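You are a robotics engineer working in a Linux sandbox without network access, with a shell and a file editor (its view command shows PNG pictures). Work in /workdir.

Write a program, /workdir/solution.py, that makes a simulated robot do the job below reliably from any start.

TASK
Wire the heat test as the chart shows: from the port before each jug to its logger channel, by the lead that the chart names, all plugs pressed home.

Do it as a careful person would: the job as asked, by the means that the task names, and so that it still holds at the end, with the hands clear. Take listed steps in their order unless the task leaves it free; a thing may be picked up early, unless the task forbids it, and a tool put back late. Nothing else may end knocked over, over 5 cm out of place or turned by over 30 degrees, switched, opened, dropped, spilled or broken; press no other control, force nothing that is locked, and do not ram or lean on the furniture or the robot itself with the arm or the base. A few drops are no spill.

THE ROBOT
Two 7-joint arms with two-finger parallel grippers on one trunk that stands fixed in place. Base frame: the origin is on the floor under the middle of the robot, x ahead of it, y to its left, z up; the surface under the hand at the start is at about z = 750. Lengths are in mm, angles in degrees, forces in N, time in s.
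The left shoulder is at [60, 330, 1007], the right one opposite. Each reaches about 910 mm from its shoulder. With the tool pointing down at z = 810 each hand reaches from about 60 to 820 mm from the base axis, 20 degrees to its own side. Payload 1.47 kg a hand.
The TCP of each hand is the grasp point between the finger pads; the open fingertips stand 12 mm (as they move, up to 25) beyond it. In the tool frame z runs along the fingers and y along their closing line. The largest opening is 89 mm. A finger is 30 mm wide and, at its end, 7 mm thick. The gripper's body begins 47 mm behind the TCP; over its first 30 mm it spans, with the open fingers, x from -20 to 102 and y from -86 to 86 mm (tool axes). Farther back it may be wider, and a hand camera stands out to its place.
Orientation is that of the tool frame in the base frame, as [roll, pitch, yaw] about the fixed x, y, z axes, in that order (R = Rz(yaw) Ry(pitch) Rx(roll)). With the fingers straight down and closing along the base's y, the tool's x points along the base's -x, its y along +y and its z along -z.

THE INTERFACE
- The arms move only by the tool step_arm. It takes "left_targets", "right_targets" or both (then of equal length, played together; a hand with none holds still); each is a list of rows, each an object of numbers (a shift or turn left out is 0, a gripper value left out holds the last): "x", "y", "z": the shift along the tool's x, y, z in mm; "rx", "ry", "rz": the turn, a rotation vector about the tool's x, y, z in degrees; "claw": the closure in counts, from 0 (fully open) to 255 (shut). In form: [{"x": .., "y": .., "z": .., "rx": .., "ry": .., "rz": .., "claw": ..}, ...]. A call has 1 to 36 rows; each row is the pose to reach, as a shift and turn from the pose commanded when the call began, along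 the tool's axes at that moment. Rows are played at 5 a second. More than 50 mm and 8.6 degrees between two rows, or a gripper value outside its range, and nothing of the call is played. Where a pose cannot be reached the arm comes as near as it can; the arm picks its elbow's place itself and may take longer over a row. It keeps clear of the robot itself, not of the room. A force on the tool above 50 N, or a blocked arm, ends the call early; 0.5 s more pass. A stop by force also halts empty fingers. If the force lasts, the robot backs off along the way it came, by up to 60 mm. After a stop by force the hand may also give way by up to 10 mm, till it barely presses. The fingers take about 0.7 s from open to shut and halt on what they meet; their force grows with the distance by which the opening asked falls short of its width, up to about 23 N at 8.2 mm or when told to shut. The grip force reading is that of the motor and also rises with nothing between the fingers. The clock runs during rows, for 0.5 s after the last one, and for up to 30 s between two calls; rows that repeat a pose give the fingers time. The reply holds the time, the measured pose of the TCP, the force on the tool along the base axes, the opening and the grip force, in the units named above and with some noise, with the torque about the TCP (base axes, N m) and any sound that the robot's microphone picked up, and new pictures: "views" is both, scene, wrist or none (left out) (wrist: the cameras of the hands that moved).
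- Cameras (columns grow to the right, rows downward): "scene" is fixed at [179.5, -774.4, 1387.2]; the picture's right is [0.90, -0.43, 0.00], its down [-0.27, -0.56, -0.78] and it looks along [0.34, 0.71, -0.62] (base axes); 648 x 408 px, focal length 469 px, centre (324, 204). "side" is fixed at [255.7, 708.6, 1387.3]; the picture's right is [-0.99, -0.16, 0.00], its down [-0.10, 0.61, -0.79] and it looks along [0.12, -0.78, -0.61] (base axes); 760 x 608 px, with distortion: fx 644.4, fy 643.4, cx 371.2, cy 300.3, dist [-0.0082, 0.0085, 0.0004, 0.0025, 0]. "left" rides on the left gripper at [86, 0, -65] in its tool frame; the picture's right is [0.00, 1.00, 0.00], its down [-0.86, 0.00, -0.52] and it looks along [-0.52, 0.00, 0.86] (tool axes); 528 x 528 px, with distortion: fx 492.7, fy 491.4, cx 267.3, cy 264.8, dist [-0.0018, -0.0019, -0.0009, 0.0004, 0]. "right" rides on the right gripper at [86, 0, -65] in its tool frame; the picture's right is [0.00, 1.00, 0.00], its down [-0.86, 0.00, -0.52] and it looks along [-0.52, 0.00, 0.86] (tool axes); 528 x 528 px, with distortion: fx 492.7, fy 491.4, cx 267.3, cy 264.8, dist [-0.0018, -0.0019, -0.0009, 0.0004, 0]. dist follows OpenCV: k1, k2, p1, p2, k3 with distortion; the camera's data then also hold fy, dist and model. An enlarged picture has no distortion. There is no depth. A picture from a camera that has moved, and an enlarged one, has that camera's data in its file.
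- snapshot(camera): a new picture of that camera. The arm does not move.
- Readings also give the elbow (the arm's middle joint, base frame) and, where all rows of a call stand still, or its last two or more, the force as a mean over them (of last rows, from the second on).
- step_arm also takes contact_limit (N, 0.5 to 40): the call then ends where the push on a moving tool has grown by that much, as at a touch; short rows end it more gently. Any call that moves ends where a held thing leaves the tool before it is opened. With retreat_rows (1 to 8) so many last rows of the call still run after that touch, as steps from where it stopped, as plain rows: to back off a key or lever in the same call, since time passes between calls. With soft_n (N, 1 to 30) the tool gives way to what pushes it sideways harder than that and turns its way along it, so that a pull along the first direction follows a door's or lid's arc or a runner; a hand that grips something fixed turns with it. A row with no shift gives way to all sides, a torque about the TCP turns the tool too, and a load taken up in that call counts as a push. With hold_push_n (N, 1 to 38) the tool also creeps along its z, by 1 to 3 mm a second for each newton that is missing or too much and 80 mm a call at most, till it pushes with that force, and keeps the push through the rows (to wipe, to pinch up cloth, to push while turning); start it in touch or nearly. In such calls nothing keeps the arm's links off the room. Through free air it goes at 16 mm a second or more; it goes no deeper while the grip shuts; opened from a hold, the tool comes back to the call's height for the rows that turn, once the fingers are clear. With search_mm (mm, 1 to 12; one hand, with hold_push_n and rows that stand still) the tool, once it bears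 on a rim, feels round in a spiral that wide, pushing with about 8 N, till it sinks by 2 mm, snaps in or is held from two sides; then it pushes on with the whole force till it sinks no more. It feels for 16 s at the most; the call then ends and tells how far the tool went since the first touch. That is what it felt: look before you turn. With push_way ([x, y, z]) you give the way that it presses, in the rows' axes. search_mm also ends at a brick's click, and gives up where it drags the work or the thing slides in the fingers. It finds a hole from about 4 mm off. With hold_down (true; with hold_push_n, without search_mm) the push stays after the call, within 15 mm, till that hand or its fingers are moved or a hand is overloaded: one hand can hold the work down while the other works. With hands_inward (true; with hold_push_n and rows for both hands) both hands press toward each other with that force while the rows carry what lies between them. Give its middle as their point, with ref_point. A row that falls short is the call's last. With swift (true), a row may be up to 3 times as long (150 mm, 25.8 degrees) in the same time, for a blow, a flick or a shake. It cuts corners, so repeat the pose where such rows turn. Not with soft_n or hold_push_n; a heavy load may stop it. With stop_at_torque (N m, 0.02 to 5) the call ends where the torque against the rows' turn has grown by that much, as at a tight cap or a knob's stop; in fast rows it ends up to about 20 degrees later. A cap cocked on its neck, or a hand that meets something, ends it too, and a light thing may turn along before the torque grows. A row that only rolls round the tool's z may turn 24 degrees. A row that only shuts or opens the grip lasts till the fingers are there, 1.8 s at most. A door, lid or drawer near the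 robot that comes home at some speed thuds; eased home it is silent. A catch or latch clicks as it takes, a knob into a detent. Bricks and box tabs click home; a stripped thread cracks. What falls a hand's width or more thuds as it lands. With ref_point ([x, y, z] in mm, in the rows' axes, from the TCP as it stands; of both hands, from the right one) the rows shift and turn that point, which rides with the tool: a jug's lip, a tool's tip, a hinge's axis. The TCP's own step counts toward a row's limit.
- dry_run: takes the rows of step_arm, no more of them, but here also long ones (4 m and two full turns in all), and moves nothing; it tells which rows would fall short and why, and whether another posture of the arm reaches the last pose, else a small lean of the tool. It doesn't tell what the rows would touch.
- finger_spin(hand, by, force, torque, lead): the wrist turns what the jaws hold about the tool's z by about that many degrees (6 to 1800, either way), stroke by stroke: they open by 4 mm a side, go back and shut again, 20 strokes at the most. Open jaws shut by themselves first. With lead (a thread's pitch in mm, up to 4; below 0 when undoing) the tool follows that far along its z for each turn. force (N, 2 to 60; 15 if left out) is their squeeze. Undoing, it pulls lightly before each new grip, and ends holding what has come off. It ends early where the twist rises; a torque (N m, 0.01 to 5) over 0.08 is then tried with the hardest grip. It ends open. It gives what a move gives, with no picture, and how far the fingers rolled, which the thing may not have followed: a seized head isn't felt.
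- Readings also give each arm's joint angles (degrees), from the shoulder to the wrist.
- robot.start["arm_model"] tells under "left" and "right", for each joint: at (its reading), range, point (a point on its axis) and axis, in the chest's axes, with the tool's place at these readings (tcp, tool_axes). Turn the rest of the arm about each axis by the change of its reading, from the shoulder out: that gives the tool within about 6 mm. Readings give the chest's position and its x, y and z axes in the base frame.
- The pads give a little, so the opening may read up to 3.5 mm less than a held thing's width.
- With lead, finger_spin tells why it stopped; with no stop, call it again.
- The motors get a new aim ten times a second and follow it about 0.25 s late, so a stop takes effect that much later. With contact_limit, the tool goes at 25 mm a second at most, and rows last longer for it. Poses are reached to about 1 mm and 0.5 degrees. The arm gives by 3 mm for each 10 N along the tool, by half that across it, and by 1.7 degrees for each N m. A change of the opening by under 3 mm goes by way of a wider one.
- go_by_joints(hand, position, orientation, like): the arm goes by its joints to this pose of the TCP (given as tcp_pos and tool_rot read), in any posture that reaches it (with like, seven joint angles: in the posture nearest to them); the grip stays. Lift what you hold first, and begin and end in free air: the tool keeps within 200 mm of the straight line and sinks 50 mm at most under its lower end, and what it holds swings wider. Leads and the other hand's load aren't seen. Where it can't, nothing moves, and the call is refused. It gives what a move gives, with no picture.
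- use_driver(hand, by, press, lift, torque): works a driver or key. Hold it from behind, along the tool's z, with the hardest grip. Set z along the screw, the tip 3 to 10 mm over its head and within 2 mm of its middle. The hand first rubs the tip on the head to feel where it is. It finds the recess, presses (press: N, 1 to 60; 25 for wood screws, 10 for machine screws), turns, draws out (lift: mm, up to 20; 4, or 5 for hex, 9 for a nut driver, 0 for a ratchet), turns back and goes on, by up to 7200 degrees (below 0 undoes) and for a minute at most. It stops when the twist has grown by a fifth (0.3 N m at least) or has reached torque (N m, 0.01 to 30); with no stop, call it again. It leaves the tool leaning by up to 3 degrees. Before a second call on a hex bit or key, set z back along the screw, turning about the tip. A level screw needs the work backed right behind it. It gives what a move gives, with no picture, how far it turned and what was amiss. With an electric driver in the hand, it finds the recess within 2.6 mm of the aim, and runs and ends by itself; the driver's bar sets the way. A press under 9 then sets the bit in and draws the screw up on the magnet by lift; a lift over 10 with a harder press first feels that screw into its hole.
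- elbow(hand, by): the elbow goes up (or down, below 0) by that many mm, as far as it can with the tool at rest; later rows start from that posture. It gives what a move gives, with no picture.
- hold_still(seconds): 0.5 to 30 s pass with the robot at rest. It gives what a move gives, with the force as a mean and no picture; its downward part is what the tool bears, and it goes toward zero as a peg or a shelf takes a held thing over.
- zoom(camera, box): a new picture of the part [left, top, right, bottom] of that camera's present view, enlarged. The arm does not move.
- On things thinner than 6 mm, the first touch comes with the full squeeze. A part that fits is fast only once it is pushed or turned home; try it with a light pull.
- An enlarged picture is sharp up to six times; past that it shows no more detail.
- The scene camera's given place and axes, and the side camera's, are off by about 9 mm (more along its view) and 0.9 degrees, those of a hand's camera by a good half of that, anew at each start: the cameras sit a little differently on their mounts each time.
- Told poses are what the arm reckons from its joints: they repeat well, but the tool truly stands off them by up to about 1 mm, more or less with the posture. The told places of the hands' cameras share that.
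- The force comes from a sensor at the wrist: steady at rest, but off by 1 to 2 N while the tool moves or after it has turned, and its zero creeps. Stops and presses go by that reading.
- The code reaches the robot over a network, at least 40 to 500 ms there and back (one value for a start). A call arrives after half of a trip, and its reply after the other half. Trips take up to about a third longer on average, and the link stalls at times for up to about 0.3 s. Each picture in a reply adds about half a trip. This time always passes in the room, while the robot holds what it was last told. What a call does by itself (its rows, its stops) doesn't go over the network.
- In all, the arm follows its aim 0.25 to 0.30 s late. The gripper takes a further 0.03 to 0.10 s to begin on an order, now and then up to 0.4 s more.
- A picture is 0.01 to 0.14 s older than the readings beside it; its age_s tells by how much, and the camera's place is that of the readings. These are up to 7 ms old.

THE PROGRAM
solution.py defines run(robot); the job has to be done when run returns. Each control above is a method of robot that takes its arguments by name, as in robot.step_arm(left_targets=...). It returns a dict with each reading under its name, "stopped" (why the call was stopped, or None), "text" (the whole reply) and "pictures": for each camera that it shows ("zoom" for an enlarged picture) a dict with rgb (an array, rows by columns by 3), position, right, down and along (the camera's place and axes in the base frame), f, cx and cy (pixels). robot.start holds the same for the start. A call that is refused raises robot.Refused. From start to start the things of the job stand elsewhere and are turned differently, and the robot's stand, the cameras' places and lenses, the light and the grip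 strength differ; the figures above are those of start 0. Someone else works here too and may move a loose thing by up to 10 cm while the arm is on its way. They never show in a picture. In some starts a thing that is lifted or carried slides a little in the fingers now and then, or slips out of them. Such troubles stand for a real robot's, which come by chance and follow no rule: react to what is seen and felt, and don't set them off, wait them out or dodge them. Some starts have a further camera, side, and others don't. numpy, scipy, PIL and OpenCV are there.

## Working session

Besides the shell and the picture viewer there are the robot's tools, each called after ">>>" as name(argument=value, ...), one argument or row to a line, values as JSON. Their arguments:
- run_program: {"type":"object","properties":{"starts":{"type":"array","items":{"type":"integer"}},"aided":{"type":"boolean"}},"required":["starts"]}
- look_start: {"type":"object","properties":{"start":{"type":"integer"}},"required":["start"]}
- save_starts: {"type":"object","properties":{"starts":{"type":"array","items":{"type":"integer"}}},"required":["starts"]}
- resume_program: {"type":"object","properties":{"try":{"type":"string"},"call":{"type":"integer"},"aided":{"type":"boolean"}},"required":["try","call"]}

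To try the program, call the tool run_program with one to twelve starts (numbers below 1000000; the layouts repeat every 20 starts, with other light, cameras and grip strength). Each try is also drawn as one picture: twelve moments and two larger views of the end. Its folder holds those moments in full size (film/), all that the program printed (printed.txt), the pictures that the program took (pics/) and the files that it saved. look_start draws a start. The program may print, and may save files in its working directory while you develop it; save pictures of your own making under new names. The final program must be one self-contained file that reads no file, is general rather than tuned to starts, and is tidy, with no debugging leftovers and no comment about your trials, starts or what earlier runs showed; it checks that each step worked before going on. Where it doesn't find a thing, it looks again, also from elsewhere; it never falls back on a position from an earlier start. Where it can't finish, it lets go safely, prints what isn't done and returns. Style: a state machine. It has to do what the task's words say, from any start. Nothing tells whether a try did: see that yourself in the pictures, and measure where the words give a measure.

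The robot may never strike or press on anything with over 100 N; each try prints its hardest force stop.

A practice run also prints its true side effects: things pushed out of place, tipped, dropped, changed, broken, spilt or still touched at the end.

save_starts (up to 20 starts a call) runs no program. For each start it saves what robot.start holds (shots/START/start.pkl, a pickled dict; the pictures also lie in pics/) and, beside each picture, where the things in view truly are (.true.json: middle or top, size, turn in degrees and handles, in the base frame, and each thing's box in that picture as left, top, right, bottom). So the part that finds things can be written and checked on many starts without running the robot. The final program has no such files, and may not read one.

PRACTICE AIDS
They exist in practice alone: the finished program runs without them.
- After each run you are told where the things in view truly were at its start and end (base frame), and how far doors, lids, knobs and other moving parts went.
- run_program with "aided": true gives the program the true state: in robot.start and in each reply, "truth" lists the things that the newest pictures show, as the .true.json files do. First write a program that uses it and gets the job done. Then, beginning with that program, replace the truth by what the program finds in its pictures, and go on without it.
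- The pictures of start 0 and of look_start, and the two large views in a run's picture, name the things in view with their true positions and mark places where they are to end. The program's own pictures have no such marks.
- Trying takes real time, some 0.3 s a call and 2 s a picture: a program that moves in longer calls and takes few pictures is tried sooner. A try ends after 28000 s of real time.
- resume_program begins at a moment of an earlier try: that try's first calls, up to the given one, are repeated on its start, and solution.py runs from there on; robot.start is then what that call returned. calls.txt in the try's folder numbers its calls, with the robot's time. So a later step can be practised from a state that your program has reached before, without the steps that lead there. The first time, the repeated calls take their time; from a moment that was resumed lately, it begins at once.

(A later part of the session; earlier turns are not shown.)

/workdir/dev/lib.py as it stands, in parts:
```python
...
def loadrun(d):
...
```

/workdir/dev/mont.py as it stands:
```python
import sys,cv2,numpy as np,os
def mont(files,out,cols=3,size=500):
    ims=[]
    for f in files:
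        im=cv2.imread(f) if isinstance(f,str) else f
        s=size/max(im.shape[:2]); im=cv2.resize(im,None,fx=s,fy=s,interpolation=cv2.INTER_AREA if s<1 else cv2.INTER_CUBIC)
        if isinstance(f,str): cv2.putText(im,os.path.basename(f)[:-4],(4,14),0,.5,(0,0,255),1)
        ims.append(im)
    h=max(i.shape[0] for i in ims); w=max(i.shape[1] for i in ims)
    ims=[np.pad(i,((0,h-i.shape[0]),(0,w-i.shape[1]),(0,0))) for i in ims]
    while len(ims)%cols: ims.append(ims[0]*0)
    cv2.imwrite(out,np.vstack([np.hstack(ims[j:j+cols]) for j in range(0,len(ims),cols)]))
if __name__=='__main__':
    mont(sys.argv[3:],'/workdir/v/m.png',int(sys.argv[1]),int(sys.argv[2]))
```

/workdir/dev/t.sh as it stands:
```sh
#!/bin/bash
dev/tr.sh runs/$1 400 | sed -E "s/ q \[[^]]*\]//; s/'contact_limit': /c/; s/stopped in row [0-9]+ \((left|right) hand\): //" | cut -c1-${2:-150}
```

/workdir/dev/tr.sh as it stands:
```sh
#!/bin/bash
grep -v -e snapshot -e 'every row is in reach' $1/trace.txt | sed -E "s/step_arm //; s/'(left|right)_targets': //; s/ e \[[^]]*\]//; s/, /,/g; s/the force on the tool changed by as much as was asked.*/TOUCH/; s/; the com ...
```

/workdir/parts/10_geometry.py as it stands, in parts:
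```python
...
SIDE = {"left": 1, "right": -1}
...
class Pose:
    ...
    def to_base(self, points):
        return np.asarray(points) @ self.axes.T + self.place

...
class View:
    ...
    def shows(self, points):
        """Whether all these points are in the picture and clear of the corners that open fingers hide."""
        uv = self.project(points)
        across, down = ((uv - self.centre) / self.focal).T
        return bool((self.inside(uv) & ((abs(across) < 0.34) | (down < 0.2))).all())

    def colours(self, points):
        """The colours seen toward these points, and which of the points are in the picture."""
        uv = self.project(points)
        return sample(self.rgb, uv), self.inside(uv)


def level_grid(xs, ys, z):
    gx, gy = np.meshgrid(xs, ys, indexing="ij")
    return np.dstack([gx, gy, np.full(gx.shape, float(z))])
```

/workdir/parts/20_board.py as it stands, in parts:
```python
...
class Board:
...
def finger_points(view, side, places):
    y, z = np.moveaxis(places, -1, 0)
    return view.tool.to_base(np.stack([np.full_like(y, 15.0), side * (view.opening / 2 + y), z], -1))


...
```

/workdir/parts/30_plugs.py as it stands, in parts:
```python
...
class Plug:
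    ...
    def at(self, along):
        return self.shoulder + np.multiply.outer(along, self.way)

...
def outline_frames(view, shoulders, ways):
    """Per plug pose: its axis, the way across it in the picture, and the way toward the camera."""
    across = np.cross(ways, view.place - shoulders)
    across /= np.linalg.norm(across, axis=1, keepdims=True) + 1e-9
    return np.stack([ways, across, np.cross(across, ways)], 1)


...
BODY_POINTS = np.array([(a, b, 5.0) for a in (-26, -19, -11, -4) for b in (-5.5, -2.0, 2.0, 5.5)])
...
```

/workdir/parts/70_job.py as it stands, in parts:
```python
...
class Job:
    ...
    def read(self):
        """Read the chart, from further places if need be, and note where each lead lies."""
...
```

View /workdir/v/m.png

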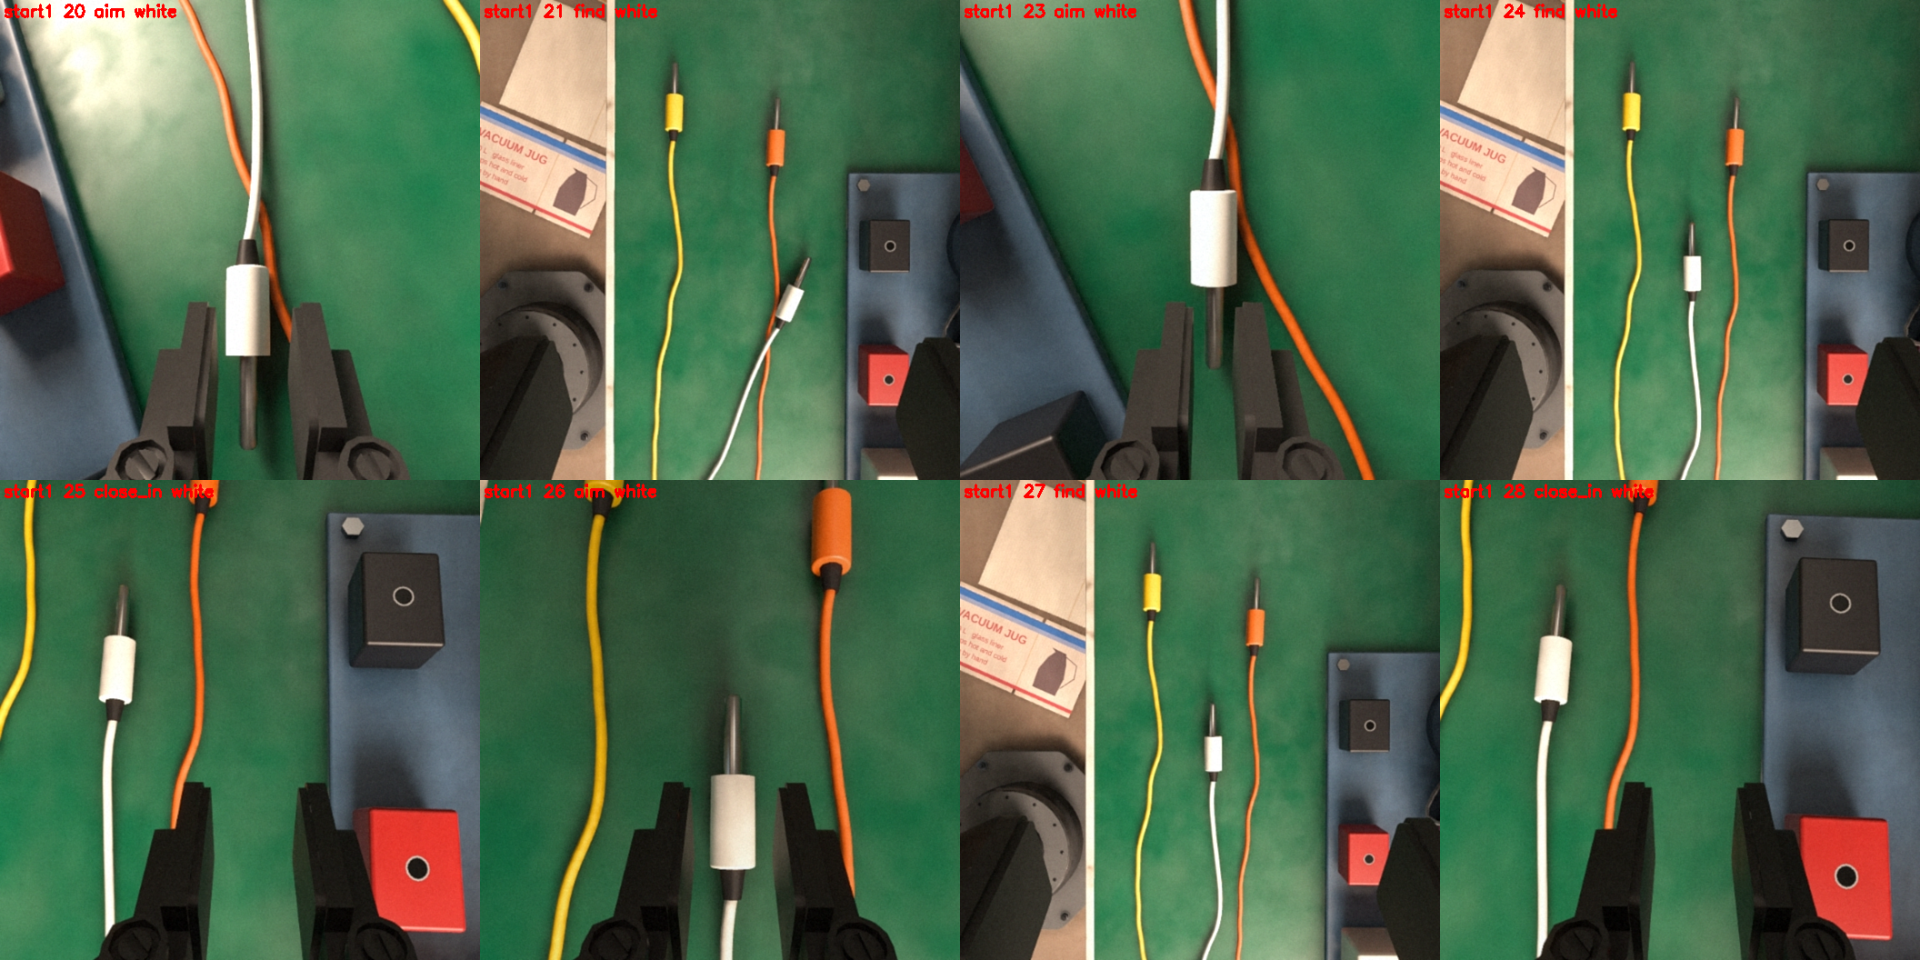

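```bash
cd /workdir; cat > dev/colstat.py <<'E'
exec(open('/workdir/dev/lib.py').read())
def hs(c):
    h=cv2.cvtColor(np.float32(c).reshape(1,1,3),cv2.COLOR_RGB2HSV).ravel(); return h
out=[]
for d in sorted(glob.glob('runs/009*')+glob.glob('runs/01*')):
    log,ex=loadrun(d); B=Board(*ex['board']); ref={}
    for h in SIDE:
        V=[e['view'] for e in log if e['tag']=='survey' and e['hand']==h]
        pts=B.to_base(level_grid([-7,7],np.arange(-60,61,30),55)).reshape(-1,3)
        L=np.array([np.median(v.colours(pts)[0],0) for v in V if v.shows(pts)])
        F=np.array([np.median(v.colours(finger_points(v,s,np.array([[4,8],[4,12],[4,16],[6,0.]])))[0],0) for v in V if abs(v.opening-45)<3 for s in(1,-1)])
        W=[]
        for e in log:
            if e['hand']!=h or e['tag'] not in('close_in','aim','approach','pinch') or not e.get('plug'): continue
            p=Plug(*e['plug']); v=e['view']
            T=[t for t in e['truth'] if 'plug' in t['name']]
            if not T: continue
            t=min(T,key=lambda t:np.linalg.norm(p.at(-5)-t['centre']))
            if np.linalg.norm(p.at(-5)-t['centre'])>5: continue
            c=np.median(v.colours(p.shoulder+BODY_POINTS@outline_frames(v,p.shoulder[None],p.way[None])[0])[0],0)
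            out.append((d,h,t['name'].split()[0],c,L,F))
            if 'white' in t['name']: W.append(c)
        n=lambda a:np.round(100*np.median(a/a[:,1:2],0)[[0,2]]) if len(a) else None
        print(d[5:],h[0],'logger',n(L),L.max(1).round(),'finger',n(F),'white',n(np.array(W)),np.array(W).max(1).round()[:4] if W else '')
pickle.dump(out,open('/tmp/col.pkl','wb'))
E
python dev/colstat.py
```

```text
009_start12 l logger [108.  92.] [234. 245. 244. 255. 255. 252.] finger [114.  83.] white [104.  95.] [254. 250.]
009_start12 r logger [110.  90.] [249. 254. 254. 254.] finger [112.  94.] white [105.  94.] [255. 234.]
009_start14 l logger [100.  97.] [255. 255.] finger [99. 88.] white [103.  96.] [254. 243.]
009_start14 r logger [100.  95.] [222. 224.] finger [109.  91.] white [ 97. 100.] [208. 237.]
009_start5 l logger [109.  96.] [210. 205. 224.] finger [117.  79.] white [112.  92.] [240. 220.]
009_start5 r logger [104.  98.] [217. 224. 232.] finger [103. 100.] white [100. 100.] [246. 255.]
009_start9 l logger [106.  92.] [243. 252. 235.] finger [108.  82.] white [103.  92.] [255. 239.]
009_start9 r logger [104.  94.] [244. 255. 254.] finger [110.  96.] white [100.  99.] [255. 255.]
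010_start1 l logger [100.  94.] [254. 255. 245.] finger [105.  73.] white [105.  89.] [248. 254.]
010_start1 r logger [112.  86.] [251. 250. 255.] finger [118.  84.] white [102.  97.] [254. 254.]
010_start14 l logger [101.  94.] [255. 232. 252.] finger [99. 85.] white [103.  96.] [254. 230.]
010_start14 r logger [99. 95.] [222. 230. 211.] finger [107.  91.] white [ 97. 100.] [216. 222.]
010_start7 l logger [105.  91.] [255. 254. 228.] finger [111.  82.] white [110.  91.] [245. 228.]
010_start7 r logger [110.  88.] [254. 254. 255.] finger [116.  88.] white [100.  99.] [254. 254.]
010_start8 l logger [104.  94.] [248. 251. 246.] finger [99. 87.] white [101.  98.] [255. 243.]
010_start8 r logger [102.  97.] [246. 218. 224.] finger [100. 100.] white [100.  99.] [229. 246.]
011_start1 l logger [100.  93.] [254. 254. 245.] finger [104.  73.] white [104.  91.] [254. 242. 255. 248.]
011_start1 r logger [112.  86.] [253. 250. 255.] finger [118.  84.] white None 
011_start11 l logger [113.  91.] [183. 174. 196.] finger [93. 87.] white [110.  95.] [206. 174.]
011_start11 r logger [109.  95.] [215. 212. 213.] finger [109.  99.] white [105.  99.] [234. 165. 246. 247.]
011_start15 l logger [107.  93.] [245. 254. 253.] finger [107.  81.] white [104.  94.] [254. 242.]
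011_start15 r logger [102.  93.] [229. 254. 244.] finger [107.  96.] white [101.  96.] [235. 252.]
011_start17 l logger [103.  93.] [254. 233. 249.] finger [108.  79.] white [101.  97.] [253. 254.]
011_start17 r logger [109.  92.] [247. 237. 236.] finger [115.  92.] white [104.  97.] [232. 255.]
011_start18 l logger [98. 97.] [239. 246. 232.] finger [98. 87.] white [99. 97.] [254. 225.]
011_start18 r logger [100.  96.] [255. 254. 255.] finger [106.  92.] white [100.  96.] [254. 254. 238. 254.]
011_start19 l logger [100.  94.] [236. 255. 255.] finger [105.  73.] white [104.  93.] [247. 240.]
011_start19 r logger [104.  93.] [246. 254. 255.] finger [104.  99.] white [102.  96.] [228. 227. 239. 255.]
```

```bash
cd /workdir; cat > dev/colstat.py <<'E'
exec(open('/workdir/dev/lib.py').read())
R={}
for d in sorted(glob.glob('runs/009*')+glob.glob('runs/01*')):
    log,ex=loadrun(d)
    for i,e in enumerate(log):
        if e['tag'] not in('close_in','approach') or not e.get('plug') or i+2>=len(log): continue
        p=Plug(*log[i+1]['plug'])
        T=[t for t in e['truth'] if 'plug' in t['name']]
        if not T: continue
        t=min(T,key=lambda t:np.linalg.norm(p.at(-5)-t['centre']))
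        if np.linalg.norm(p.at(-5)-t['centre'])>5: continue
        row=[]
        for f in log[i-1:i+2]:
            v=f['view']; c=v.colours(p.shoulder+BODY_POINTS@outline_frames(v,p.shoulder[None],p.way[None])[0])[0]
            h=cv2.cvtColor(c[None],cv2.COLOR_RGB2HSV)[0]; row+=[np.median(h[:,0]),100*h[:,1].mean(),np.median(h[:,2])]
        R.setdefault(t['name'].split()[0],[]).append((d[5:],i,np.array(row).round().astype(int)))
for c,L in R.items():
    print(c,len(L))
    for k in (1,4,7):
        for x in sorted(L,key=lambda x:x[2][k]*(-1 if c=='white' else 1))[:3 if c in('white','yellow') else 1]: print('  ',k,*x)
E
python dev/colstat.py
```

```text
orange 35
   1 010_start14 19 [ 41  36 222  27  47 219  24  58 221]
   4 010_start7 19 [ 31  52 253  32  45 254  27  60 255]
   7 009_start14 36 [ 23  73 250  21  82 235 120   7  14]
purple 37
   1 009_start14 9 [288  43 211 286  46 198 289  48 237]
   4 009_start14 9 [288  43 211 286  46 198 289  48 237]
   7 009_start5 17 [289  55 140 288  55 144  24  15 193]
white 62
   1 009_start5 41 [ 26  15 236  27  16 240  23  17 220]
   1 009_start5 42 [ 26  15 241  24  17 220 215  36  86]
   1 011_start11 35 [ 25  14 215  23  14 206  22  15 174]
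   4 009_start5 42 [ 26  15 241  24  17 220 215  36  86]
   4 009_start5 41 [ 26  15 236  27  16 240  23  17 220]
   4 009_start12 45 [ 53   6 254  29  15 236 210   4  49]
   7 009_start5 47 [130   4 246  29   2 255 277  62  50]
   7 009_start5 42 [ 26  15 241  24  17 220 215  36  86]
   7 009_start14 112 [165   6 221 198   6 239 202  22  51]
yellow 36
   1 010_start14 40 [ 77  26 219  64  43 216  59  48 229]
   1 009_start14 123 [ 71  31 219  63  43 212  55  52 217]
   1 010_start7 34 [ 60  38 254  52  50 252  53  58 254]
   4 009_start14 123 [ 71  31 219  63  43 212  55  52 217]
   4 010_start14 40 [ 77  26 219  64  43 216  59  48 229]
   4 009_start14 124 [ 68  42 226  58  48 217  36  11 239]
   7 009_start5 37 [ 60  55 255  48  72 254 344   5 225]
   7 009_start14 117 [ 51  71 248  46  82 214  45  10 231]
   7 009_start14 124 [ 68  42 226  58  48 217  36  11 239]
```

```bash
cd /workdir; for r in 1 18 19 11; do echo "--- $r"; dev/t.sh 011_start$r | awk '/^==/{s=$2} s=="read" && /fit/{print}' | awk '{for(i=1;i<=NF;i++) if($i=="s") sc=$(i+1); if(sc>0.67) print}' | sed -E 's/moved.*//' ; done;  dev/t.sh 011_start1 | awk '/^== find white/{f=1} /^== close_in white/{exit} f{print}'
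```

```text
--- 1
     fit yellow [-209.4  407.3    8.1] head 88 tilt 91.8 s 1.09 
     fit yellow [-210.9  377.4    7. ] head -94 tilt 86.4 s 0.94 
     fit yellow [-209.5  406.8    6.8] head 88 tilt 89.6 s 1.05 
     fit yellow [-209.3  407.1    8.2] head 88 tilt 92.5 s 1.09 
     fit white [-100.8  238.     7.2] head 68 tilt 88.8 s 1.18 
     fit white [-113.1  210.5    8. ] head -118 tilt 91.3 s 1.07 
     fit white [-100.7  237.9    6.7] head 67 tilt 88.2 s 1.18 
     fit white [-112.8  210.8    7.6] head -117 tilt 88.8 s 1.07 
     fit orange [-119.2  376.     7.9] head 88 tilt 90.8 s 1.06 
     fit orange [-121.   346.2    6.9] head -94 tilt 87.0 s 0.9 
     fit orange [-276.1  288.3    7.5] head 80 tilt 90.1 s 0.77 
     fit orange [-286.9  277.5    7.6] head 107 tilt 91.0 s 0.73 
     fit purple [-84.8 249.2   6.9] head 88 tilt 87.4 s 1.14 
     fit purple [-84.7 248.8   6. ] head 88 tilt 87.7 s 1.12 
     fit yellow [-201.7 -170.7    6.7] head -92 tilt 86.8 s 1.13 
     fit yellow [-200.2 -141.3    9.3] head 92 tilt 95.7 s 1.01 
     fit yellow [-197.7 -170.     6.1] head -81 tilt 88.7 s 1.03 
     fit yellow [-197.9 -170.9    7. ] head -83 tilt 87.0 s 1.07 
     fit yellow [-200.1 -103.4    5.3] head 98 tilt 84.0 s 0.73 
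     fit white [-188.2 -321.8    7.4] head -90 tilt 89.8 s 1.16 
     fit white [-188.5 -291.9    7.9] head 95 tilt 91.1 s 0.9 
     fit orange [-141.6 -204.2    7.1] head -93 tilt 87.8 s 1.12 
     fit orange [-140.7 -174.3    8. ] head 87 tilt 91.6 s 0.82 
     fit orange [-141.2 -203.3    8.6] head -89 tilt 94.5 s 0.96 
     fit orange [-141.4 -204.1    6.4] head -93 tilt 87.8 s 1.12 
     fit orange [-141.6 -204.     6.6] head -93 tilt 87.2 s 1.12 
     fit purple [-104.  -330.8    7.1] head -92 tilt 89.0 s 1.08 
     fit purple [-104.2 -330.5    6.9] head -91 tilt 87.8 s 1.07 
     fit purple [-104.4 -330.7    7.4] head -92 tilt 89.5 s 1.07 
--- 18
     fit yellow [-245.9  367.7    7.2] head 91 tilt 88.8 s 1.16 
     fit yellow [-244.8  337.8    8.1] head -84 tilt 87.4 s 0.88 
     fit yellow [-245.9  367.7    7.2] head 91 tilt 88.8 s 1.16 
     fit yellow [-245.1  366.1    6.7] head 87 tilt 90.5 s 0.95 
     fit yellow [-245.7  367.7    7.6] head 90 tilt 89.3 s 1.16 
     fit white [-183.   334.7    6.8] head 90 tilt 88.1 s 1.2 
     fit white [-267.9  320.4    7.4] head 83 tilt 91.4 s 0.82 
     fit white [-183.2  304.8    7.1] head -94 tilt 89.8 s 0.92 
     fit orange [-132.2  235.1    6.7] head 83 tilt 87.3 s 1.17 
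     fit orange [-132.2  235.     6.2] head 83 tilt 86.7 s 1.17 
     fit orange [-132.2  235.2    6.4] head 83 tilt 88.3 s 1.17 
     fit orange [-136.   206.2    7.9] head -100 tilt 89.9 s 0.74 
     fit purple [-87.1 328.9   7.4] head 85 tilt 89.1 s 1.09 
     fit white [ -94.7 -219.7    6.9] head -51 tilt 87.6 s 1.21 
     fit white [-113.9 -197.     7.8] head 132 tilt 90.5 s 0.96 
     fit orange [-207.8 -339.5    7.5] head -97 tilt 89.3 s 1.17 
     fit orange [-207.5 -338.5    6.6] head -94 tilt 87.6 s 1.0 
     fit purple [-122.1 -249.5    7. ] head -93 tilt 87.4 s 1.16 
     fit purple [-122.  -249.4    6.4] head -93 tilt 85.6 s 1.16 
     fit purple [-122.1 -249.3    6.6] head -93 tilt 87.1 s 1.16 
--- 19
     fit yellow [-177.   412.8    8.6] head 86 tilt 93.1 s 1.14 
     fit yellow [-179.5  383.1    6.7] head -95 tilt 85.8 s 0.94 
     fit yellow [-177.   413.9    3.9] head 88 tilt 84.1 s 1.06 
     fit yellow [-177.   412.7    9. ] head 86 tilt 93.2 s 1.15 
     fit white [-227.4  273.2    7.4] head 107 tilt 89.3 s 1.24 
     fit white [-219.2  244.4    7.8] head -75 tilt 90.7 s 0.99 
     fit white [-224.2  264.     7. ] head 110 tilt 88.0 s 0.71 
     fit orange [-144.   303.4    8.1] head 89 tilt 91.3 s 1.15 
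     fit orange [-145.2  273.3    7.7] head -93 tilt 89.8 s 0.91 
     fit orange [-267.9  305.     7.4] head 79 tilt 89.2 s 0.73 
     fit orange [-281.7  296.     8.2] head 103 tilt 91.2 s 0.7 
     fit purple [-87.5 340.8   8.1] head 90 tilt 91.3 s 1.12 
     fit purple [-87.4 339.9   7.6] head 88 tilt 85.9 s 1.07 
     fit yellow [-220.2 -162.9    6.8] head -94 tilt 88.3 s 1.17 
     fit yellow [-217.3 -134.     6.5] head 84 tilt 87.6 s 0.86 
     fit yellow [-220.4 -162.3    5.6] head -95 tilt 86.8 s 1.17 
     fit yellow [-220.3 -162.8    6.6] head -95 tilt 88.0 s 1.17 
     fit white [-194.5 -300.5    7. ] head -92 tilt 88.2 s 1.21 
     fit white [-193.5 -270.7    7.3] head 93 tilt 90.6 s 0.94 
     fit orange [-160.  -274.9    6.8] head -91 tilt 88.0 s 1.18 
     fit orange [-160.1 -274.2    6.6] head -91 tilt 85.9 s 1.16 
     fit orange [-159.4 -244.7    8.4] head 88 tilt 92.6 s 0.71 
     fit orange [-160.  -275.     7.3] head -91 tilt 89.7 s 1.17 
     fit purple [ -96.3 -237.9    6.7] head -90 tilt 87.2 s 1.13 
     fit purple [ -96.1 -237.     6. ] head -90 tilt 86.2 s 1.13 
--- 11
     fit yellow [-176.1  360.8    8.5] head 90 tilt 92.2 s 1.22 
     fit yellow [-176.8  330.6    7.8] head -92 tilt 89.8 s 0.87 
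     fit yellow [-176.1  360.     8.1] head 90 tilt 90.9 s 1.17 
     fit white [-189.3  252.     7.7] head 90 tilt 89.7 s 1.26 
     fit white [-189.8  222.     7.9] head -92 tilt 91.0 s 1.01 
     fit orange [-145.8  272.1    7.8] head 89 tilt 89.8 s 1.21 
     fit orange [-145.7  271.8    6.7] head 89 tilt 87.1 s 1.2 
     fit orange [-146.8  242.1    7.9] head -92 tilt 90.3 s 0.84 
     fit orange [-145.8  272.     7.6] head 89 tilt 89.3 s 1.21 
     fit orange [-145.8  272.     7.8] head 89 tilt 89.8 s 1.21 
     fit purple [-88.8 299.9   7.6] head 89 tilt 89.9 s 1.17 
     fit purple [-88.8 300.    7.2] head 89 tilt 90.1 s 1.17 
     fit yellow [-190.  -216.3    6.5] head -84 tilt 86.5 s 1.24 
     fit yellow [-190.1 -215.9    5.5] head -84 tilt 85.2 s 1.24 
     fit yellow [-203.6 -147.1    8.6] head 99 tilt 94.2 s 0.73 
     fit yellow [-190.  -216.4    6.6] head -84 tilt 87.4 s 1.23 
     fit yellow [-193.4 -187.2    8.7] head 97 tilt 91.1 s 0.76 
     fit white [-230.1 -320.5    7.5] head -95 tilt 90.0 s 1.28 
     fit white [-227.6 -290.7    7.4] head 89 tilt 90.0 s 0.88 
     fit white [-230.4 -320.3    7.5] head -95 tilt 89.1 s 1.28 
     fit orange [-155.7 -306.8    7.3] head -91 tilt 89.0 s 1.24 
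     fit orange [-155.8 -306.8    7.3] head -91 tilt 88.8 s 1.24 
     fit purple [-101.5 -278.9    7.1] head -91 tilt 88.8 s 1.21 
     fit purple [-101.4 -278.9    6.7] head -91 tilt 88.3 s 1.21 
     fit purple [-101.5 -278.7    7.4] head -91 tilt 87.9 s 1.21 
== find white left None 
115 go_by_joints left {} t 156.6 [458.3,268.9,1049.1] [-179.6,-31.4,89.8] F [0.3,-0.2,-0.6] w 88.8 
117 left {2} t 157.7 [457.4,269.7,1049.1] [179.8,-31.1,90.2] F [0.5,0.0,-0.2] w 88.8 
     fit yellow [-209.1  406.9    7.8] head 88 tilt 90.5 s 1.09 moved [ 0.8 -0.1  0.3] err [ 1.2 -1.  -0.2] tilt 90
     fit yellow [-210.9  377.3    6.8] head -94 tilt 87.0 s 0.94 moved [ 1.2  0.3 -0.7] err [ -0.  -20.7  -0.9] tilt 90
     fit yellow [-209.4  406.5    6.1] head 89 tilt 86.5 s 1.03 moved [-0.1 11.8 -1.4] err [ 0.9 -1.4 -1.5] tilt 90
     fit yellow [-209.1  406.8    8. ] head 88 tilt 90.8 s 1.09 moved [-10.2   4.7   0.5] err [ 1.2 -1.1 -0. ] tilt 90
     fit white [-101.   237.3    6.4] head 67 tilt 85.9 s 1.12 moved [-0.1  1.3 -1.1] err [-0.  -0.9 -1.2] tilt 90
     fit white [-113.   210.6    8.2] head -117 tilt 90.4 s 0.9 moved [ 0.5 -2.4  0.7] err [ -7.8 -18.6   0.2] tilt 90
     fit orange [-119.   375.8    7.6] head 87 tilt 90.1 s 1.04 moved [-1.   0.8  0.1] err [ 1.3 -0.9 -0.3] tilt 90
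     fit orange [-275.7  286.5    7.3] head 80 tilt 89.1 s 0.76 moved [-0.3 -0.3 -0.2] err [-155.8  -90.5   -0.6] tilt 90
     fit orange [-121.1  346.3    7.2] head -95 tilt 88.5 s 0.89 moved [ 0.9  1.3 -0.3] err [ -0.1 -20.4  -0.7] tilt 90
     fit orange [-112.3  241.5    7.8] head 83 tilt 92.0 s 0.71 moved [-1.   0.7  0.3] err [   7.9 -135.2   -0.4] tilt 90
     fit orange [-122.1  203.     6.6] head -102 tilt 88.7 s 0.7 moved [-1.5  3.8 -0.9] err [  -0.1 -163.8   -1.3] tilt 90
     fit orange [-284.9  281.1    7.3] head 107 tilt 88.2 s 0.74 moved [ 0.2  3.  -0.2] err [-162.8  -95.8   -0.5] tilt 90
```

```bash
cd /workdir; dev/t.sh 011_start18 | awk '/^== find white/{n++} n==2||n==4||n==7{print}' | sed -E 's/moved \[[^]]*\]//' | head -80; python - <<'E'
exec(open('/workdir/dev/lib.py').read())
log,ex=loadrun('runs/011_start18'); print([(i,e['tag']) for i,e in enumerate(log) if e['colour']=='white'][:24])
E
```

```text
== find white left None 
144 go_by_joints left {} t 192.0 [363.4,651.2,1052.2] [179.7,-21.3,120.1] F [-0.4,1.2,-0.9] w 88.4 
145 go_by_joints right {} t 194.5 [406.7,-311.2,1050.4] [-179.9,-31.3,-90.4] F [-2.3,1.4,-1.0] w 88.4 
147 right {2} t 195.6 [406.4,-309.8,1050.5] [-180.0,-31.2,-89.9] F [-2.4,1.0,-1.0] w 88.4 
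     fit yellow [-241.6 -212.9    6.7] head -90 tilt 86.4 s 1.2  err [-1.9 -0.8  0.3] tilt 90
     fit yellow [-241.1 -213.1    8. ] head -90 tilt 89.7 s 1.18  err [-1.5 -1.   1.4] tilt 90
     fit yellow [-241.7 -212.8    6.3] head -90 tilt 86.2 s 1.2  err [-2.  -0.7  0. ] tilt 90
     fit yellow [-241.4 -213.     7. ] head -90 tilt 87.0 s 1.2  err [-1.8 -0.9  0.6] tilt 90
     fit yellow [-242.  -183.2    7.9] head 90 tilt 92.1 s 0.74  err [-2.2 18.9  1. ] tilt 90
     fit white [ -66.8 -211.5    6.3] head -91 tilt 86.5 s 1.24  err [-2.1 -1.  -1. ] tilt 90
     fit white [ -66.9 -181.3    8.2] head 94 tilt 93.4 s 0.96  err [-1.8 19.2  0.2] tilt 90
     fit orange [-208.1 -339.7    7.5] head -97 tilt 89.6 s 1.17  err [-2.3 -0.8  0.9] tilt 90
     fit orange [-208.  -339.5    8.3] head -97 tilt 90.2 s 1.17  err [-2.2 -0.6  1.6] tilt 90
     fit orange [-208.2 -339.7    7.3] head -97 tilt 89.2 s 1.17  err [-2.3 -0.7  0.7] tilt 90
== close_in white right 4 
150 right {9} t 201.2 [566.2,-184.6,853.8] [179.9,-41.4,-90.6] F [-2.3,1.4,-1.0] w 23.2 
     fit white [ -67.3 -211.6    7.3] head -91 tilt 89.2 s 1.14  err [-2.6 -1.2 -0.3] tilt 90
== plan white right 4 
== choose white right 4 
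== find white right None 
302 go_by_joints right {} t 423.3 [406.6,-310.2,1049.8] [-179.9,-31.2,-90.4] F [-2.4,1.1,-0.5] w 88.8 
304 right {2} t 424.3 [406.5,-310.2,1049.9] [-179.9,-31.2,-90.4] F [-2.5,1.1,-0.5] w 88.8 
     fit white [ -79.3 -217.2    6.6] head -87 tilt 87.3 s 1.22  err [-2.  -1.7 -0.9] tilt 90
     fit white [ -82.  -187.4    8.1] head 99 tilt 91.9 s 0.87  err [-3.5 18.2  0.3] tilt 90
     fit white [ -79.3 -217.1    6.5] head -86 tilt 85.7 s 1.22  err [-2.  -1.6 -0.8] tilt 90
== close_in white right 4 
306 dry_run right {3} right hand would fall short: row 2,3 (row 2: joint 1,6 at its end (1 is at the shoulder); short by 45.0 mm and 2.0 degrees; anot
307 dry_run right {3} right hand would fall short: row 3 (row 3: joint 1,6 at its end (1 is at the shoulder); short by 43.0 mm and 2.0 degrees; anothe
309 right {14} t 430.1 [420.5,-272.8,951.7] [-179.9,-1.6,-179.7] F [0.6,1.1,0.6] w 22.4 
     fit white [ -79.6 -217.3   10.7] head -87 tilt 88.1 s 1.1  err [-2.3 -1.7  3.3] tilt 90
== plan white right 4 
311 right {4} t 432.0 [420.0,-273.0,1029.7] [180.0,-1.4,-179.7] F [0.7,1.2,0.7] w 22.4 
312 go_by_joints right {} t 437.4 [438.1,-255.1,1070.1] [-163.4,-43.6,-98.2] F [-2.2,1.4,-0.9] w 22.4 
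314 right {8} t 439.9 [476.7,-257.1,803.2] [-163.1,-43.7,-98.7] F [-2.3,1.5,-0.9] w 22.4 
== aim white right 4 Grasp(along=-15.5,lean=45.0,facing=1,roll=12,spare=8)
     fit white [ -81.3 -216.5   14. ] head -87 tilt 86.3 s 1.13  err [-4.  -1.   6.6] tilt 90
== pinch white right 4 
316 right {8,c3} t 442.4 [478.2,-255.3,791.9] [-164.3,-40.5,-97.5] F [-0.1,0.1,0.3] w 22.4 
317 right {1} t 443.3 [478.2,-255.2,792.0] [-164.3,-40.5,-97.5] F [-0.1,0.1,0.2] w 15.6 
318 right {5,c3} t 445.2 [479.4,-255.8,787.1] [-164.2,-40.0,-97.6] F [0.6,0.1,1.5] w 15.6 ["TOUCH
319 right {1} t 446.2 [479.8,-255.6,791.4] [-163.9,-40.0,-97.9] F [-1.6,-0.3,10.7] w 0.0 
== back_off white right 4 
320 right {1} t 447.6 [479.8,-255.4,790.6] [-163.8,-40.0,-97.9] F [0.2,0.1,0.0] w 22.8 
== choose white right 4 
== find white right None 
359 right {11} t 496.5 [411.0,-305.7,1029.9] [-179.9,0.0,-90.5] F [0.0,0.0,-0.4] w 20.4 
360 go_by_joints right {} t 497.7 [406.9,-311.0,1050.1] [179.7,-31.1,-90.2] F [-0.5,1.2,-0.4] w 20.4 
362 right {2} t 498.8 [406.5,-309.5,1050.4] [-179.6,-31.3,-90.0] F [-0.3,0.9,-0.5] w 88.4 
     fit white [-158.  -249.1    7. ] head -110 tilt 87.5 s 1.25  err [-1.8 -0.6 -0.5] tilt 90
     fit white [-147.4 -221.2    7.7] head 68 tilt 90.5 s 0.9  err [ 5.3 18.  -0.1] tilt 90
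== close_in white right 4 
365 right {7} t 501.7 [381.3,-203.2,852.8] [-180.0,-42.5,-110.3] F [0.1,1.3,-0.2] w 23.2 
     fit white [-158.4 -249.1    7.3] head -110 tilt 90.2 s 1.18  err [-2.2 -0.6 -0.4] tilt 90
== plan white right 4 
369 right {8} t 504.7 [412.9,-305.8,796.9] [179.9,0.1,-110.0] F [0.5,0.6,-0.1] w 21.2 
== aim white right 4 Grasp(along=-15,lean=0,facing=1,roll=0,spare=6)
     fit white [-158.6 -248.9    7.9] head -110 tilt 90.7 s 1.06  err [-2.4 -0.4  0.1] tilt 90
== pinch white right 4 
371 right {9,c3} t 507.3 [413.5,-304.7,781.2] [179.9,0.0,-110.0] F [-0.1,-0.6,0.0] w 21.2 
372 right {1} t 508.3 [413.6,-304.4,781.4] [-180.0,0.0,-110.0] F [0.2,-0.2,0.1] w 16.4 
373 right {6,c3} t 510.2 [412.6,-305.9,775.2] [179.9,0.0,-110.0] F [-0.5,-0.2,0.5] w 16.0 ["TOUCH
374 right {1} t 511.2 [412.6,-305.9,775.2] [179.9,0.0,-110.0] F [0.0,-0.1,0.2] w 14.8 
== lift white right 4 
375 right {3} t 512.4 [418.2,-291.1,825.2] [179.9,0.0,-110.0] F [-0.1,0.0,-0.2] w 14.8 
== lay_down white right 4 
377 right {5} t 514.3 [411.2,-306.1,800.6] [179.8,-0.2,-90.2] F [-0.5,-0.4,-0.2] w 14.8 
378 right {12,c3} t 517.1 [412.1,-306.2,775.2] [-179.7,0.0,-90.2] F [0.0,0.6,1.2] w 14.8 ["TOUCH
379 right {1} t 518.1 [412.1,-306.2,775.2] [-179.7,0.0,-90.2] F [0.5,0.0,0.1] w 20.8 
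== choose white right 4 
[(18, 'find'), (19, 'close_in'), (20, 'aim'), (21, 'align'), (22, 'find'), (23, 'close_in'), (24, 'find'), (25, 'close_in'), (42, 'find'), (43, 'close_in'), (44, 'aim'), (45, 'find'), (46, 'close_in'), (47, 'aim'), (48, 'find'), (49, 'close_in'), (50, 'aim'), (51, 'find'), (52, 'close_in'), (53, 'aim'), (54, 'find'), (55, 'close_in'), (56, 'aim'), (57, 'find')]
```

```bash
cd /workdir; dev/t.sh 011_start11 | awk '/^== align white/{f=1} f{print}' | sed -E 's/moved \[[^]]*\]//' | grep -v '^     fit.*head -\?9[0-9] tilt [89]' | cut -c1-135 | head -100; python - <<'E'
exec(open('/workdir/dev/lib.py').read())
log,ex=loadrun('runs/011_start11')
for i,e in enumerate(log):
    if i>36: print(i,e['tag'],[t['centre'] for t in e['truth'] if t['name']=='white plug'])
E
dev/t.sh 011_start17 230 | grep -B7 -A5 'stopped\|force' | grep -v TOUCH | grep -B7 -A5 -i 'limit\|exceed\|50' | head -5;  grep -n 'stopped' runs/011_start17/trace.txt | grep -v 'changed by' | cut -c1-420
```

```text
== align white left 7 
     fit white [-27.7 165.5  90.5] head 128 tilt 0.3 s 0.6  err [ 0.1 -0.7 -0.2] tilt 1
     fit white [-27.6 165.4  90.5] head 151 tilt 1.2 s 0.62  err [ 0.4 -0.8 -0.2] tilt 1
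     mouth [-0.1 -0.8  0.5] held [-8.9  0.4 20.6] 44.9
== enter white left 7 
270 left {4,c6} t 435.7 [571.0,155.1,857.6] [179.7,45.3,147.8] F [-0.1,0.0,0.0] w 14.8 
271 left {10,c11} t 438.6 [571.1,156.1,843.9] [-179.4,45.1,149.1] F [0.6,0.1,0.0] w 14.8 
== press white left 7 
272 left {4} t 440.2 [571.3,156.0,840.2] [-179.4,45.1,149.0] F [-0.1,0.4,2.3] w 14.8 
273 left {4} t 441.9 [571.1,156.2,836.6] [-179.4,45.2,149.0] F [0.2,0.3,3.0] w 14.8 
274 left {4} t 443.5 [571.1,156.0,833.5] [-179.4,45.2,149.0] F [-0.2,0.3,3.8] w 14.8 
275 left {4} t 445.2 [571.6,155.8,832.2] [-179.5,45.5,148.9] F [-2.0,1.2,8.8] w 14.8 
276 left {4} t 446.8 [571.7,155.7,831.1] [-179.6,45.9,148.8] F [-2.8,1.7,12.9] w 14.8 
277 left {4} t 448.5 [571.4,155.8,826.0] [-179.5,46.0,148.9] F [-1.4,0.1,10.4] w 14.8 
278 left {4} t 450.1 [571.4,155.9,824.2] [-179.5,46.2,148.9] F [-2.8,1.0,14.1] w 14.8 
279 left {4} t 451.8 [571.7,155.9,823.8] [-179.7,46.6,148.7] F [-3.5,1.5,18.8] w 14.8 
280 left {4} t 453.5 [571.8,155.8,821.9] [-179.8,46.9,148.6] F [-3.5,1.5,21.9] w 14.8 
281 left {4} t 455.1 [571.8,155.7,821.1] [-179.8,47.2,148.7] F [-2.6,1.5,23.7] w 14.8 
282 left {4} t 456.8 [571.9,155.8,820.7] [-179.8,47.2,148.7] F [-3.2,1.5,25.2] w 14.8 
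283 left {4} t 458.4 [571.4,155.9,819.7] [-179.8,47.5,148.6] F [-2.5,0.5,26.5] w 14.8 
284 left {4} t 460.1 [571.3,155.7,819.3] [-179.9,47.4,148.6] F [-2.7,1.3,26.8] w 14.8 
285 left {4} t 461.7 [571.5,155.8,819.0] [-179.9,47.7,148.5] F [-1.7,0.4,27.6] w 14.8 
286 left {4} t 463.4 [571.5,155.7,818.9] [-179.8,47.7,148.5] F [-2.0,0.5,28.1] w 14.8 
287 left {4} t 465.1 [571.3,155.6,817.8] [-179.9,47.8,148.5] F [0.0,-0.2,27.2] w 14.8 ['heard: snap']
288 left {4} t 466.7 [571.2,155.5,817.4] [180.0,47.8,148.5] F [-0.6,0.1,28.9] w 14.8 
289 left {4} t 468.4 [571.2,155.5,817.6] [-179.8,47.4,148.6] F [1.4,-0.9,21.2] w 14.8 
== release white left 7 
290 left {1} t 470.8 [571.1,155.9,819.4] [-179.6,47.7,148.8] F [0.2,0.1,-0.3] w 20.8 
291 left {9} t 473.6 [541.5,172.8,945.0] [-179.6,45.0,148.8] F [0.1,0.2,-0.3] w 20.8 
293 left {7} t 476.2 [407.9,107.2,1167.5] [179.6,-1.1,140.3] F [-0.3,-0.7,2.8] w 88.8 
== choose white left 7 
== find white left None 
294 go_by_joints left {} t 478.6 [363.5,652.0,1052.0] [179.8,-21.2,120.1] F [0.1,-1.2,3.9] w 88.8 
295 go_by_joints right {} t 481.1 [457.6,-259.3,1049.0] [179.8,-31.2,-89.7] F [0.7,-3.2,-0.4] w 88.8 
297 right {2} t 482.7 [457.7,-259.5,1049.1] [179.9,-31.1,-89.7] F [0.6,-2.8,-0.7] w 88.8 
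     fit white [-203.1 -195.3    7.3] head -156 tilt 88.8 s 1.29  err [ 0.2  1.1 -1.2] tilt 90
     fit white [-176.5 -182.5    7.5] head 30 tilt 90.0 s 0.94  err [17.9  9.5 -1.2] tilt 90
== close_in white right 4 
300 right {14} t 488.7 [363.9,-209.1,949.4] [-179.9,-1.1,179.8] F [1.4,-2.5,0.3] w 22.4 
     fit white [-203.5 -195.7    7.6] head -155 tilt 91.6 s 1.22  err [-0.2  0.8 -1.2] tilt 90
== plan white right 4 
304 right {6} t 493.1 [428.3,-208.6,796.4] [180.0,0.1,-154.9] F [0.9,-2.1,-0.2] w 20.8 
== aim white right 4 Grasp(along=-15,lean=0,facing=1,roll=0,spare=6)
     fit white [-203.5 -195.9    8.3] head -155 tilt 91.0 s 1.06  err [-0.2  0.6 -0.5] tilt 90
== pinch white right 4 
306 right {9,c3} t 496.4 [427.5,-209.5,780.4] [-180.0,0.1,-154.4] F [0.0,0.2,-0.2] w 20.8 
307 right {1} t 497.4 [427.6,-209.3,780.6] [-180.0,0.1,-154.4] F [0.0,0.0,-0.1] w 15.6 
308 right {6,c3} t 499.4 [428.0,-209.0,775.3] [-180.0,0.1,-154.4] F [-0.2,0.1,0.4] w 15.6 ["TOUCH
309 right {1} t 501.2 [427.9,-208.9,775.3] [180.0,0.1,-154.7] F [-0.2,0.3,0.0] w 14.8 
== lift white right 4 
310 right {3} t 502.7 [440.7,-203.0,825.3] [180.0,0.1,-154.7] F [-0.1,-0.3,-0.1] w 14.8 
== lay_down white right 4 
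312 right {11} t 506.5 [403.9,-253.4,800.3] [180.0,0.0,-90.0] F [-0.4,1.2,-0.7] w 14.8 
313 right {12,c3} t 509.4 [402.9,-254.6,775.2] [179.9,0.0,-90.0] F [-0.1,-0.1,1.4] w 14.8 ["TOUCH
314 right {1} t 510.7 [402.7,-254.9,775.2] [179.9,0.0,-89.7] F [-0.6,0.1,0.1] w 20.8 
== choose white right 4 
== find white right None 
315 right {11} t 513.9 [402.7,-255.4,1030.4] [180.0,0.0,-89.7] F [-0.4,-0.1,-0.1] w 20.4 
316 go_by_joints right {} t 515.6 [457.8,-259.3,1049.2] [179.7,-31.0,-89.7] F [0.0,-1.0,-0.1] w 20.4 
318 right {2} t 517.7 [457.5,-260.0,1049.2] [-179.6,-31.4,-90.1] F [-0.1,-1.5,0.0] w 88.4 
     fit white [-223.1 -241.3    7.3] head -117 tilt 88.7 s 1.31  err [ 1.   0.5 -1.3] tilt 90
     fit white [-210.8 -214.6    6.9] head 64 tilt 88.0 s 0.97  err [ 8.8 18.2 -1.6] tilt 90
== close_in white right 4 
321 right {8} t 521.9 [381.9,-141.0,850.4] [180.0,-43.8,-116.6] F [0.4,-2.0,0.5] w 23.2 
     fit white [-223.2 -241.5    8.1] head -116 tilt 89.8 s 1.25  err [ 0.9  0.3 -0.6] tilt 90
== plan white right 4 
325 right {5} t 525.3 [409.7,-231.6,800.3] [-179.9,-44.9,-116.4] F [0.8,-1.9,0.3] w 23.2 
== aim white right 4 
     fit white [-223.1 -241.9    7.5] head -116 tilt 90.1 s 1.2  err [ 1.  -0.1 -1.2] tilt 90
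== pinch white right 4 
327 right {10,c3} t 528.7 [409.6,-231.3,782.8] [-179.9,-44.9,-116.4] F [0.2,0.1,0.0] w 23.2 
328 right {1} t 530.0 [409.4,-231.2,782.9] [179.8,-44.9,-116.1] F [0.2,0.1,-0.3] w 16.0 
329 right {5,c3} t 531.9 [409.7,-231.9,778.4] [179.8,-44.9,-116.1] F [-0.1,0.3,0.6] w 16.0 ["TOUCH
330 right {1} t 533.1 [409.6,-232.0,778.5] [179.8,-44.9,-116.1] F [-0.1,0.1,0.8] w 14.8 
== lift white right 4 
331 right {3} t 534.6 [415.9,-217.6,828.6] [179.8,-44.9,-116.1] F [0.0,0.1,-0.1] w 14.8 
== carry white right 4 
333 right {19} t 540.2 [599.5,-77.3,889.4] [-179.9,45.2,-147.9] F [-0.8,3.4,0.3] w 14.8 
== align white right 4 
     fit white [  1.6 -45.4 106.8] head -42 tilt 0.4 s 0.54  err [2.  0.5 0.1] tilt 1
     fit white [  1.2 -45.7 106.8] head -141 tilt 2.5 s 0.62  err [1.8 0.3 0.1] tilt 1
     mouth [ 0.6 -0.4  0.5] held [-9.5  0.4 22.1] 42.3
== enter white right 4 
335 right {4,c6} t 542.4 [599.1,-76.2,872.7] [-180.0,47.4,-148.0] F [-0.2,0.0,-0.2] w 14.8 
336 right {10,c11} t 545.6 [599.0,-76.4,866.4] [179.3,48.1,-148.5] F [-0.1,-0.1,-0.1] w 14.8 ["TOUCH
337 right {1} t 546.9 [599.1,-76.4,872.3] [179.8,47.8,-147.7] F [-0.1,0.1,-0.4] w 14.8 
338 right {1,c6} t 548.0 [596.0,-79.0,872.9] [179.3,47.4,-148.5] F [0.1,-0.1,-0.3] w 14.8 
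339 right {10,c11} t 550.9 [597.5,-78.1,858.6] [179.2,48.1,-148.6] F [-0.3,0.0,0.1] w 14.8 
== press white right 4 
340 right {4} t 552.5 [597.7,-78.1,856.4] [179.2,48.2,-148.6] F [-0.8,-0.2,3.1] w 14.8 
341 right {4} t 554.2 [597.8,-77.6,852.9] [179.3,48.3,-148.6] F [-0.4,-0.2,3.3] w 14.8 
342 right {4} t 555.8 [597.8,-77.6,850.2] [179.4,48.4,-148.6] F [0.4,-0.3,3.9] w 14.8 
343 right {4} t 557.5 [598.1,-77.2,848.1] [179.5,48.5,-148.4] F [0.4,-0.2,8.1] w 14.8 
344 right {4} t 559.1 [598.7,-76.6,846.8] [179.7,48.8,-148.2] F [-1.0,-1.1,12.0] w 14.8 
345 right {4} t 560.8 [598.8,-76.9,841.7] [179.6,48.9,-148.3] F [1.2,0.6,9.0] w 14.8 
346 right {4} t 562.4 [598.7,-76.7,837.7] [179.6,48.7,-148.2] F [0.4,0.2,9.2] w 14.8 ['heard: snap']
347 right {4} t 564.1 [598.9,-76.7,836.8] [179.6,48.8,-148.2] F [0.2,0.1,10.0] w 14.8 
348 right {4} t 565.8 [599.0,-76.7,836.8] [179.6,48.7,-148.2] F [0.5,0.4,8.2] w 14.8 
== release white right 4 
349 right {1} t 567.5 [598.8,-76.6,836.7] [179.6,48.7,-148.2] F [-0.2,0.4,-0.2] w 20.8 
37 align [[589.0, 147.0, 845.0], [419.0, -214.0, 758.0]]
38 find [[589.0, 146.0, 796.0], [419.0, -214.0, 758.0]]
39 close_in [[589.0, 146.0, 796.0], [419.0, -214.0, 758.0]]
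40 aim [[589.0, 146.0, 796.0], [419.0, -214.0, 758.0]]
41 find [[589.0, 145.0, 796.0], [396.0, -257.0, 758.0]]
42 close_in [[589.0, 145.0, 796.0], [396.0, -257.0, 758.0]]
43 aim [[589.0, 145.0, 796.0], [396.0, -257.0, 758.0]]
44 align [[589.0, 145.0, 796.0], [617.0, -65.0, 861.0]]
45 inspect [[589.0, 145.0, 796.0], [617.0, -65.0, 809.0]]
46 inspect [[589.0, 145.0, 796.0], [617.0, -65.0, 809.0]]
     fit orange [ -29.3 -165.1   91.3] head -155 tilt 3.3 s 0.85 moved [-0.4 -1.2 -0.6] err [-0.9 -0.2  1.3] tilt 1
     mouth [0.1 0.7 0.7] held [-8.5 -0.8 21.6] 41.8
== enter orange right 8 
128 right {4,c6} t 194.3 [419.8,-295.3,858.0] [-179.5,48.0,-148.0] F [-0.3,-0.1,-0.1] w 14.8 
129 right {10,c11} t 197.0 [419.2,-296.3,844.9] [179.8,48.2,-148.5] F [0.7,-1.0,-0.4] w 14.8 
247:131 step_arm right {'right_targets': 4} t 200.0 [419.9, -296.8, 839.9] [179.7, 48.4, -148.5] F [0.6, 0.4, 0.6] w 14.8 q [-18, -17, 17, 166, 115, 31, 41] e [0.01, -0.06, -0.03] ['stops so far: 1, the hardest at 50 N', 'stopped in row 4 (right hand): the force on the tool passed its limit at 50 N (the readings are from after the stop); the commanded pose is now the measured one']
```

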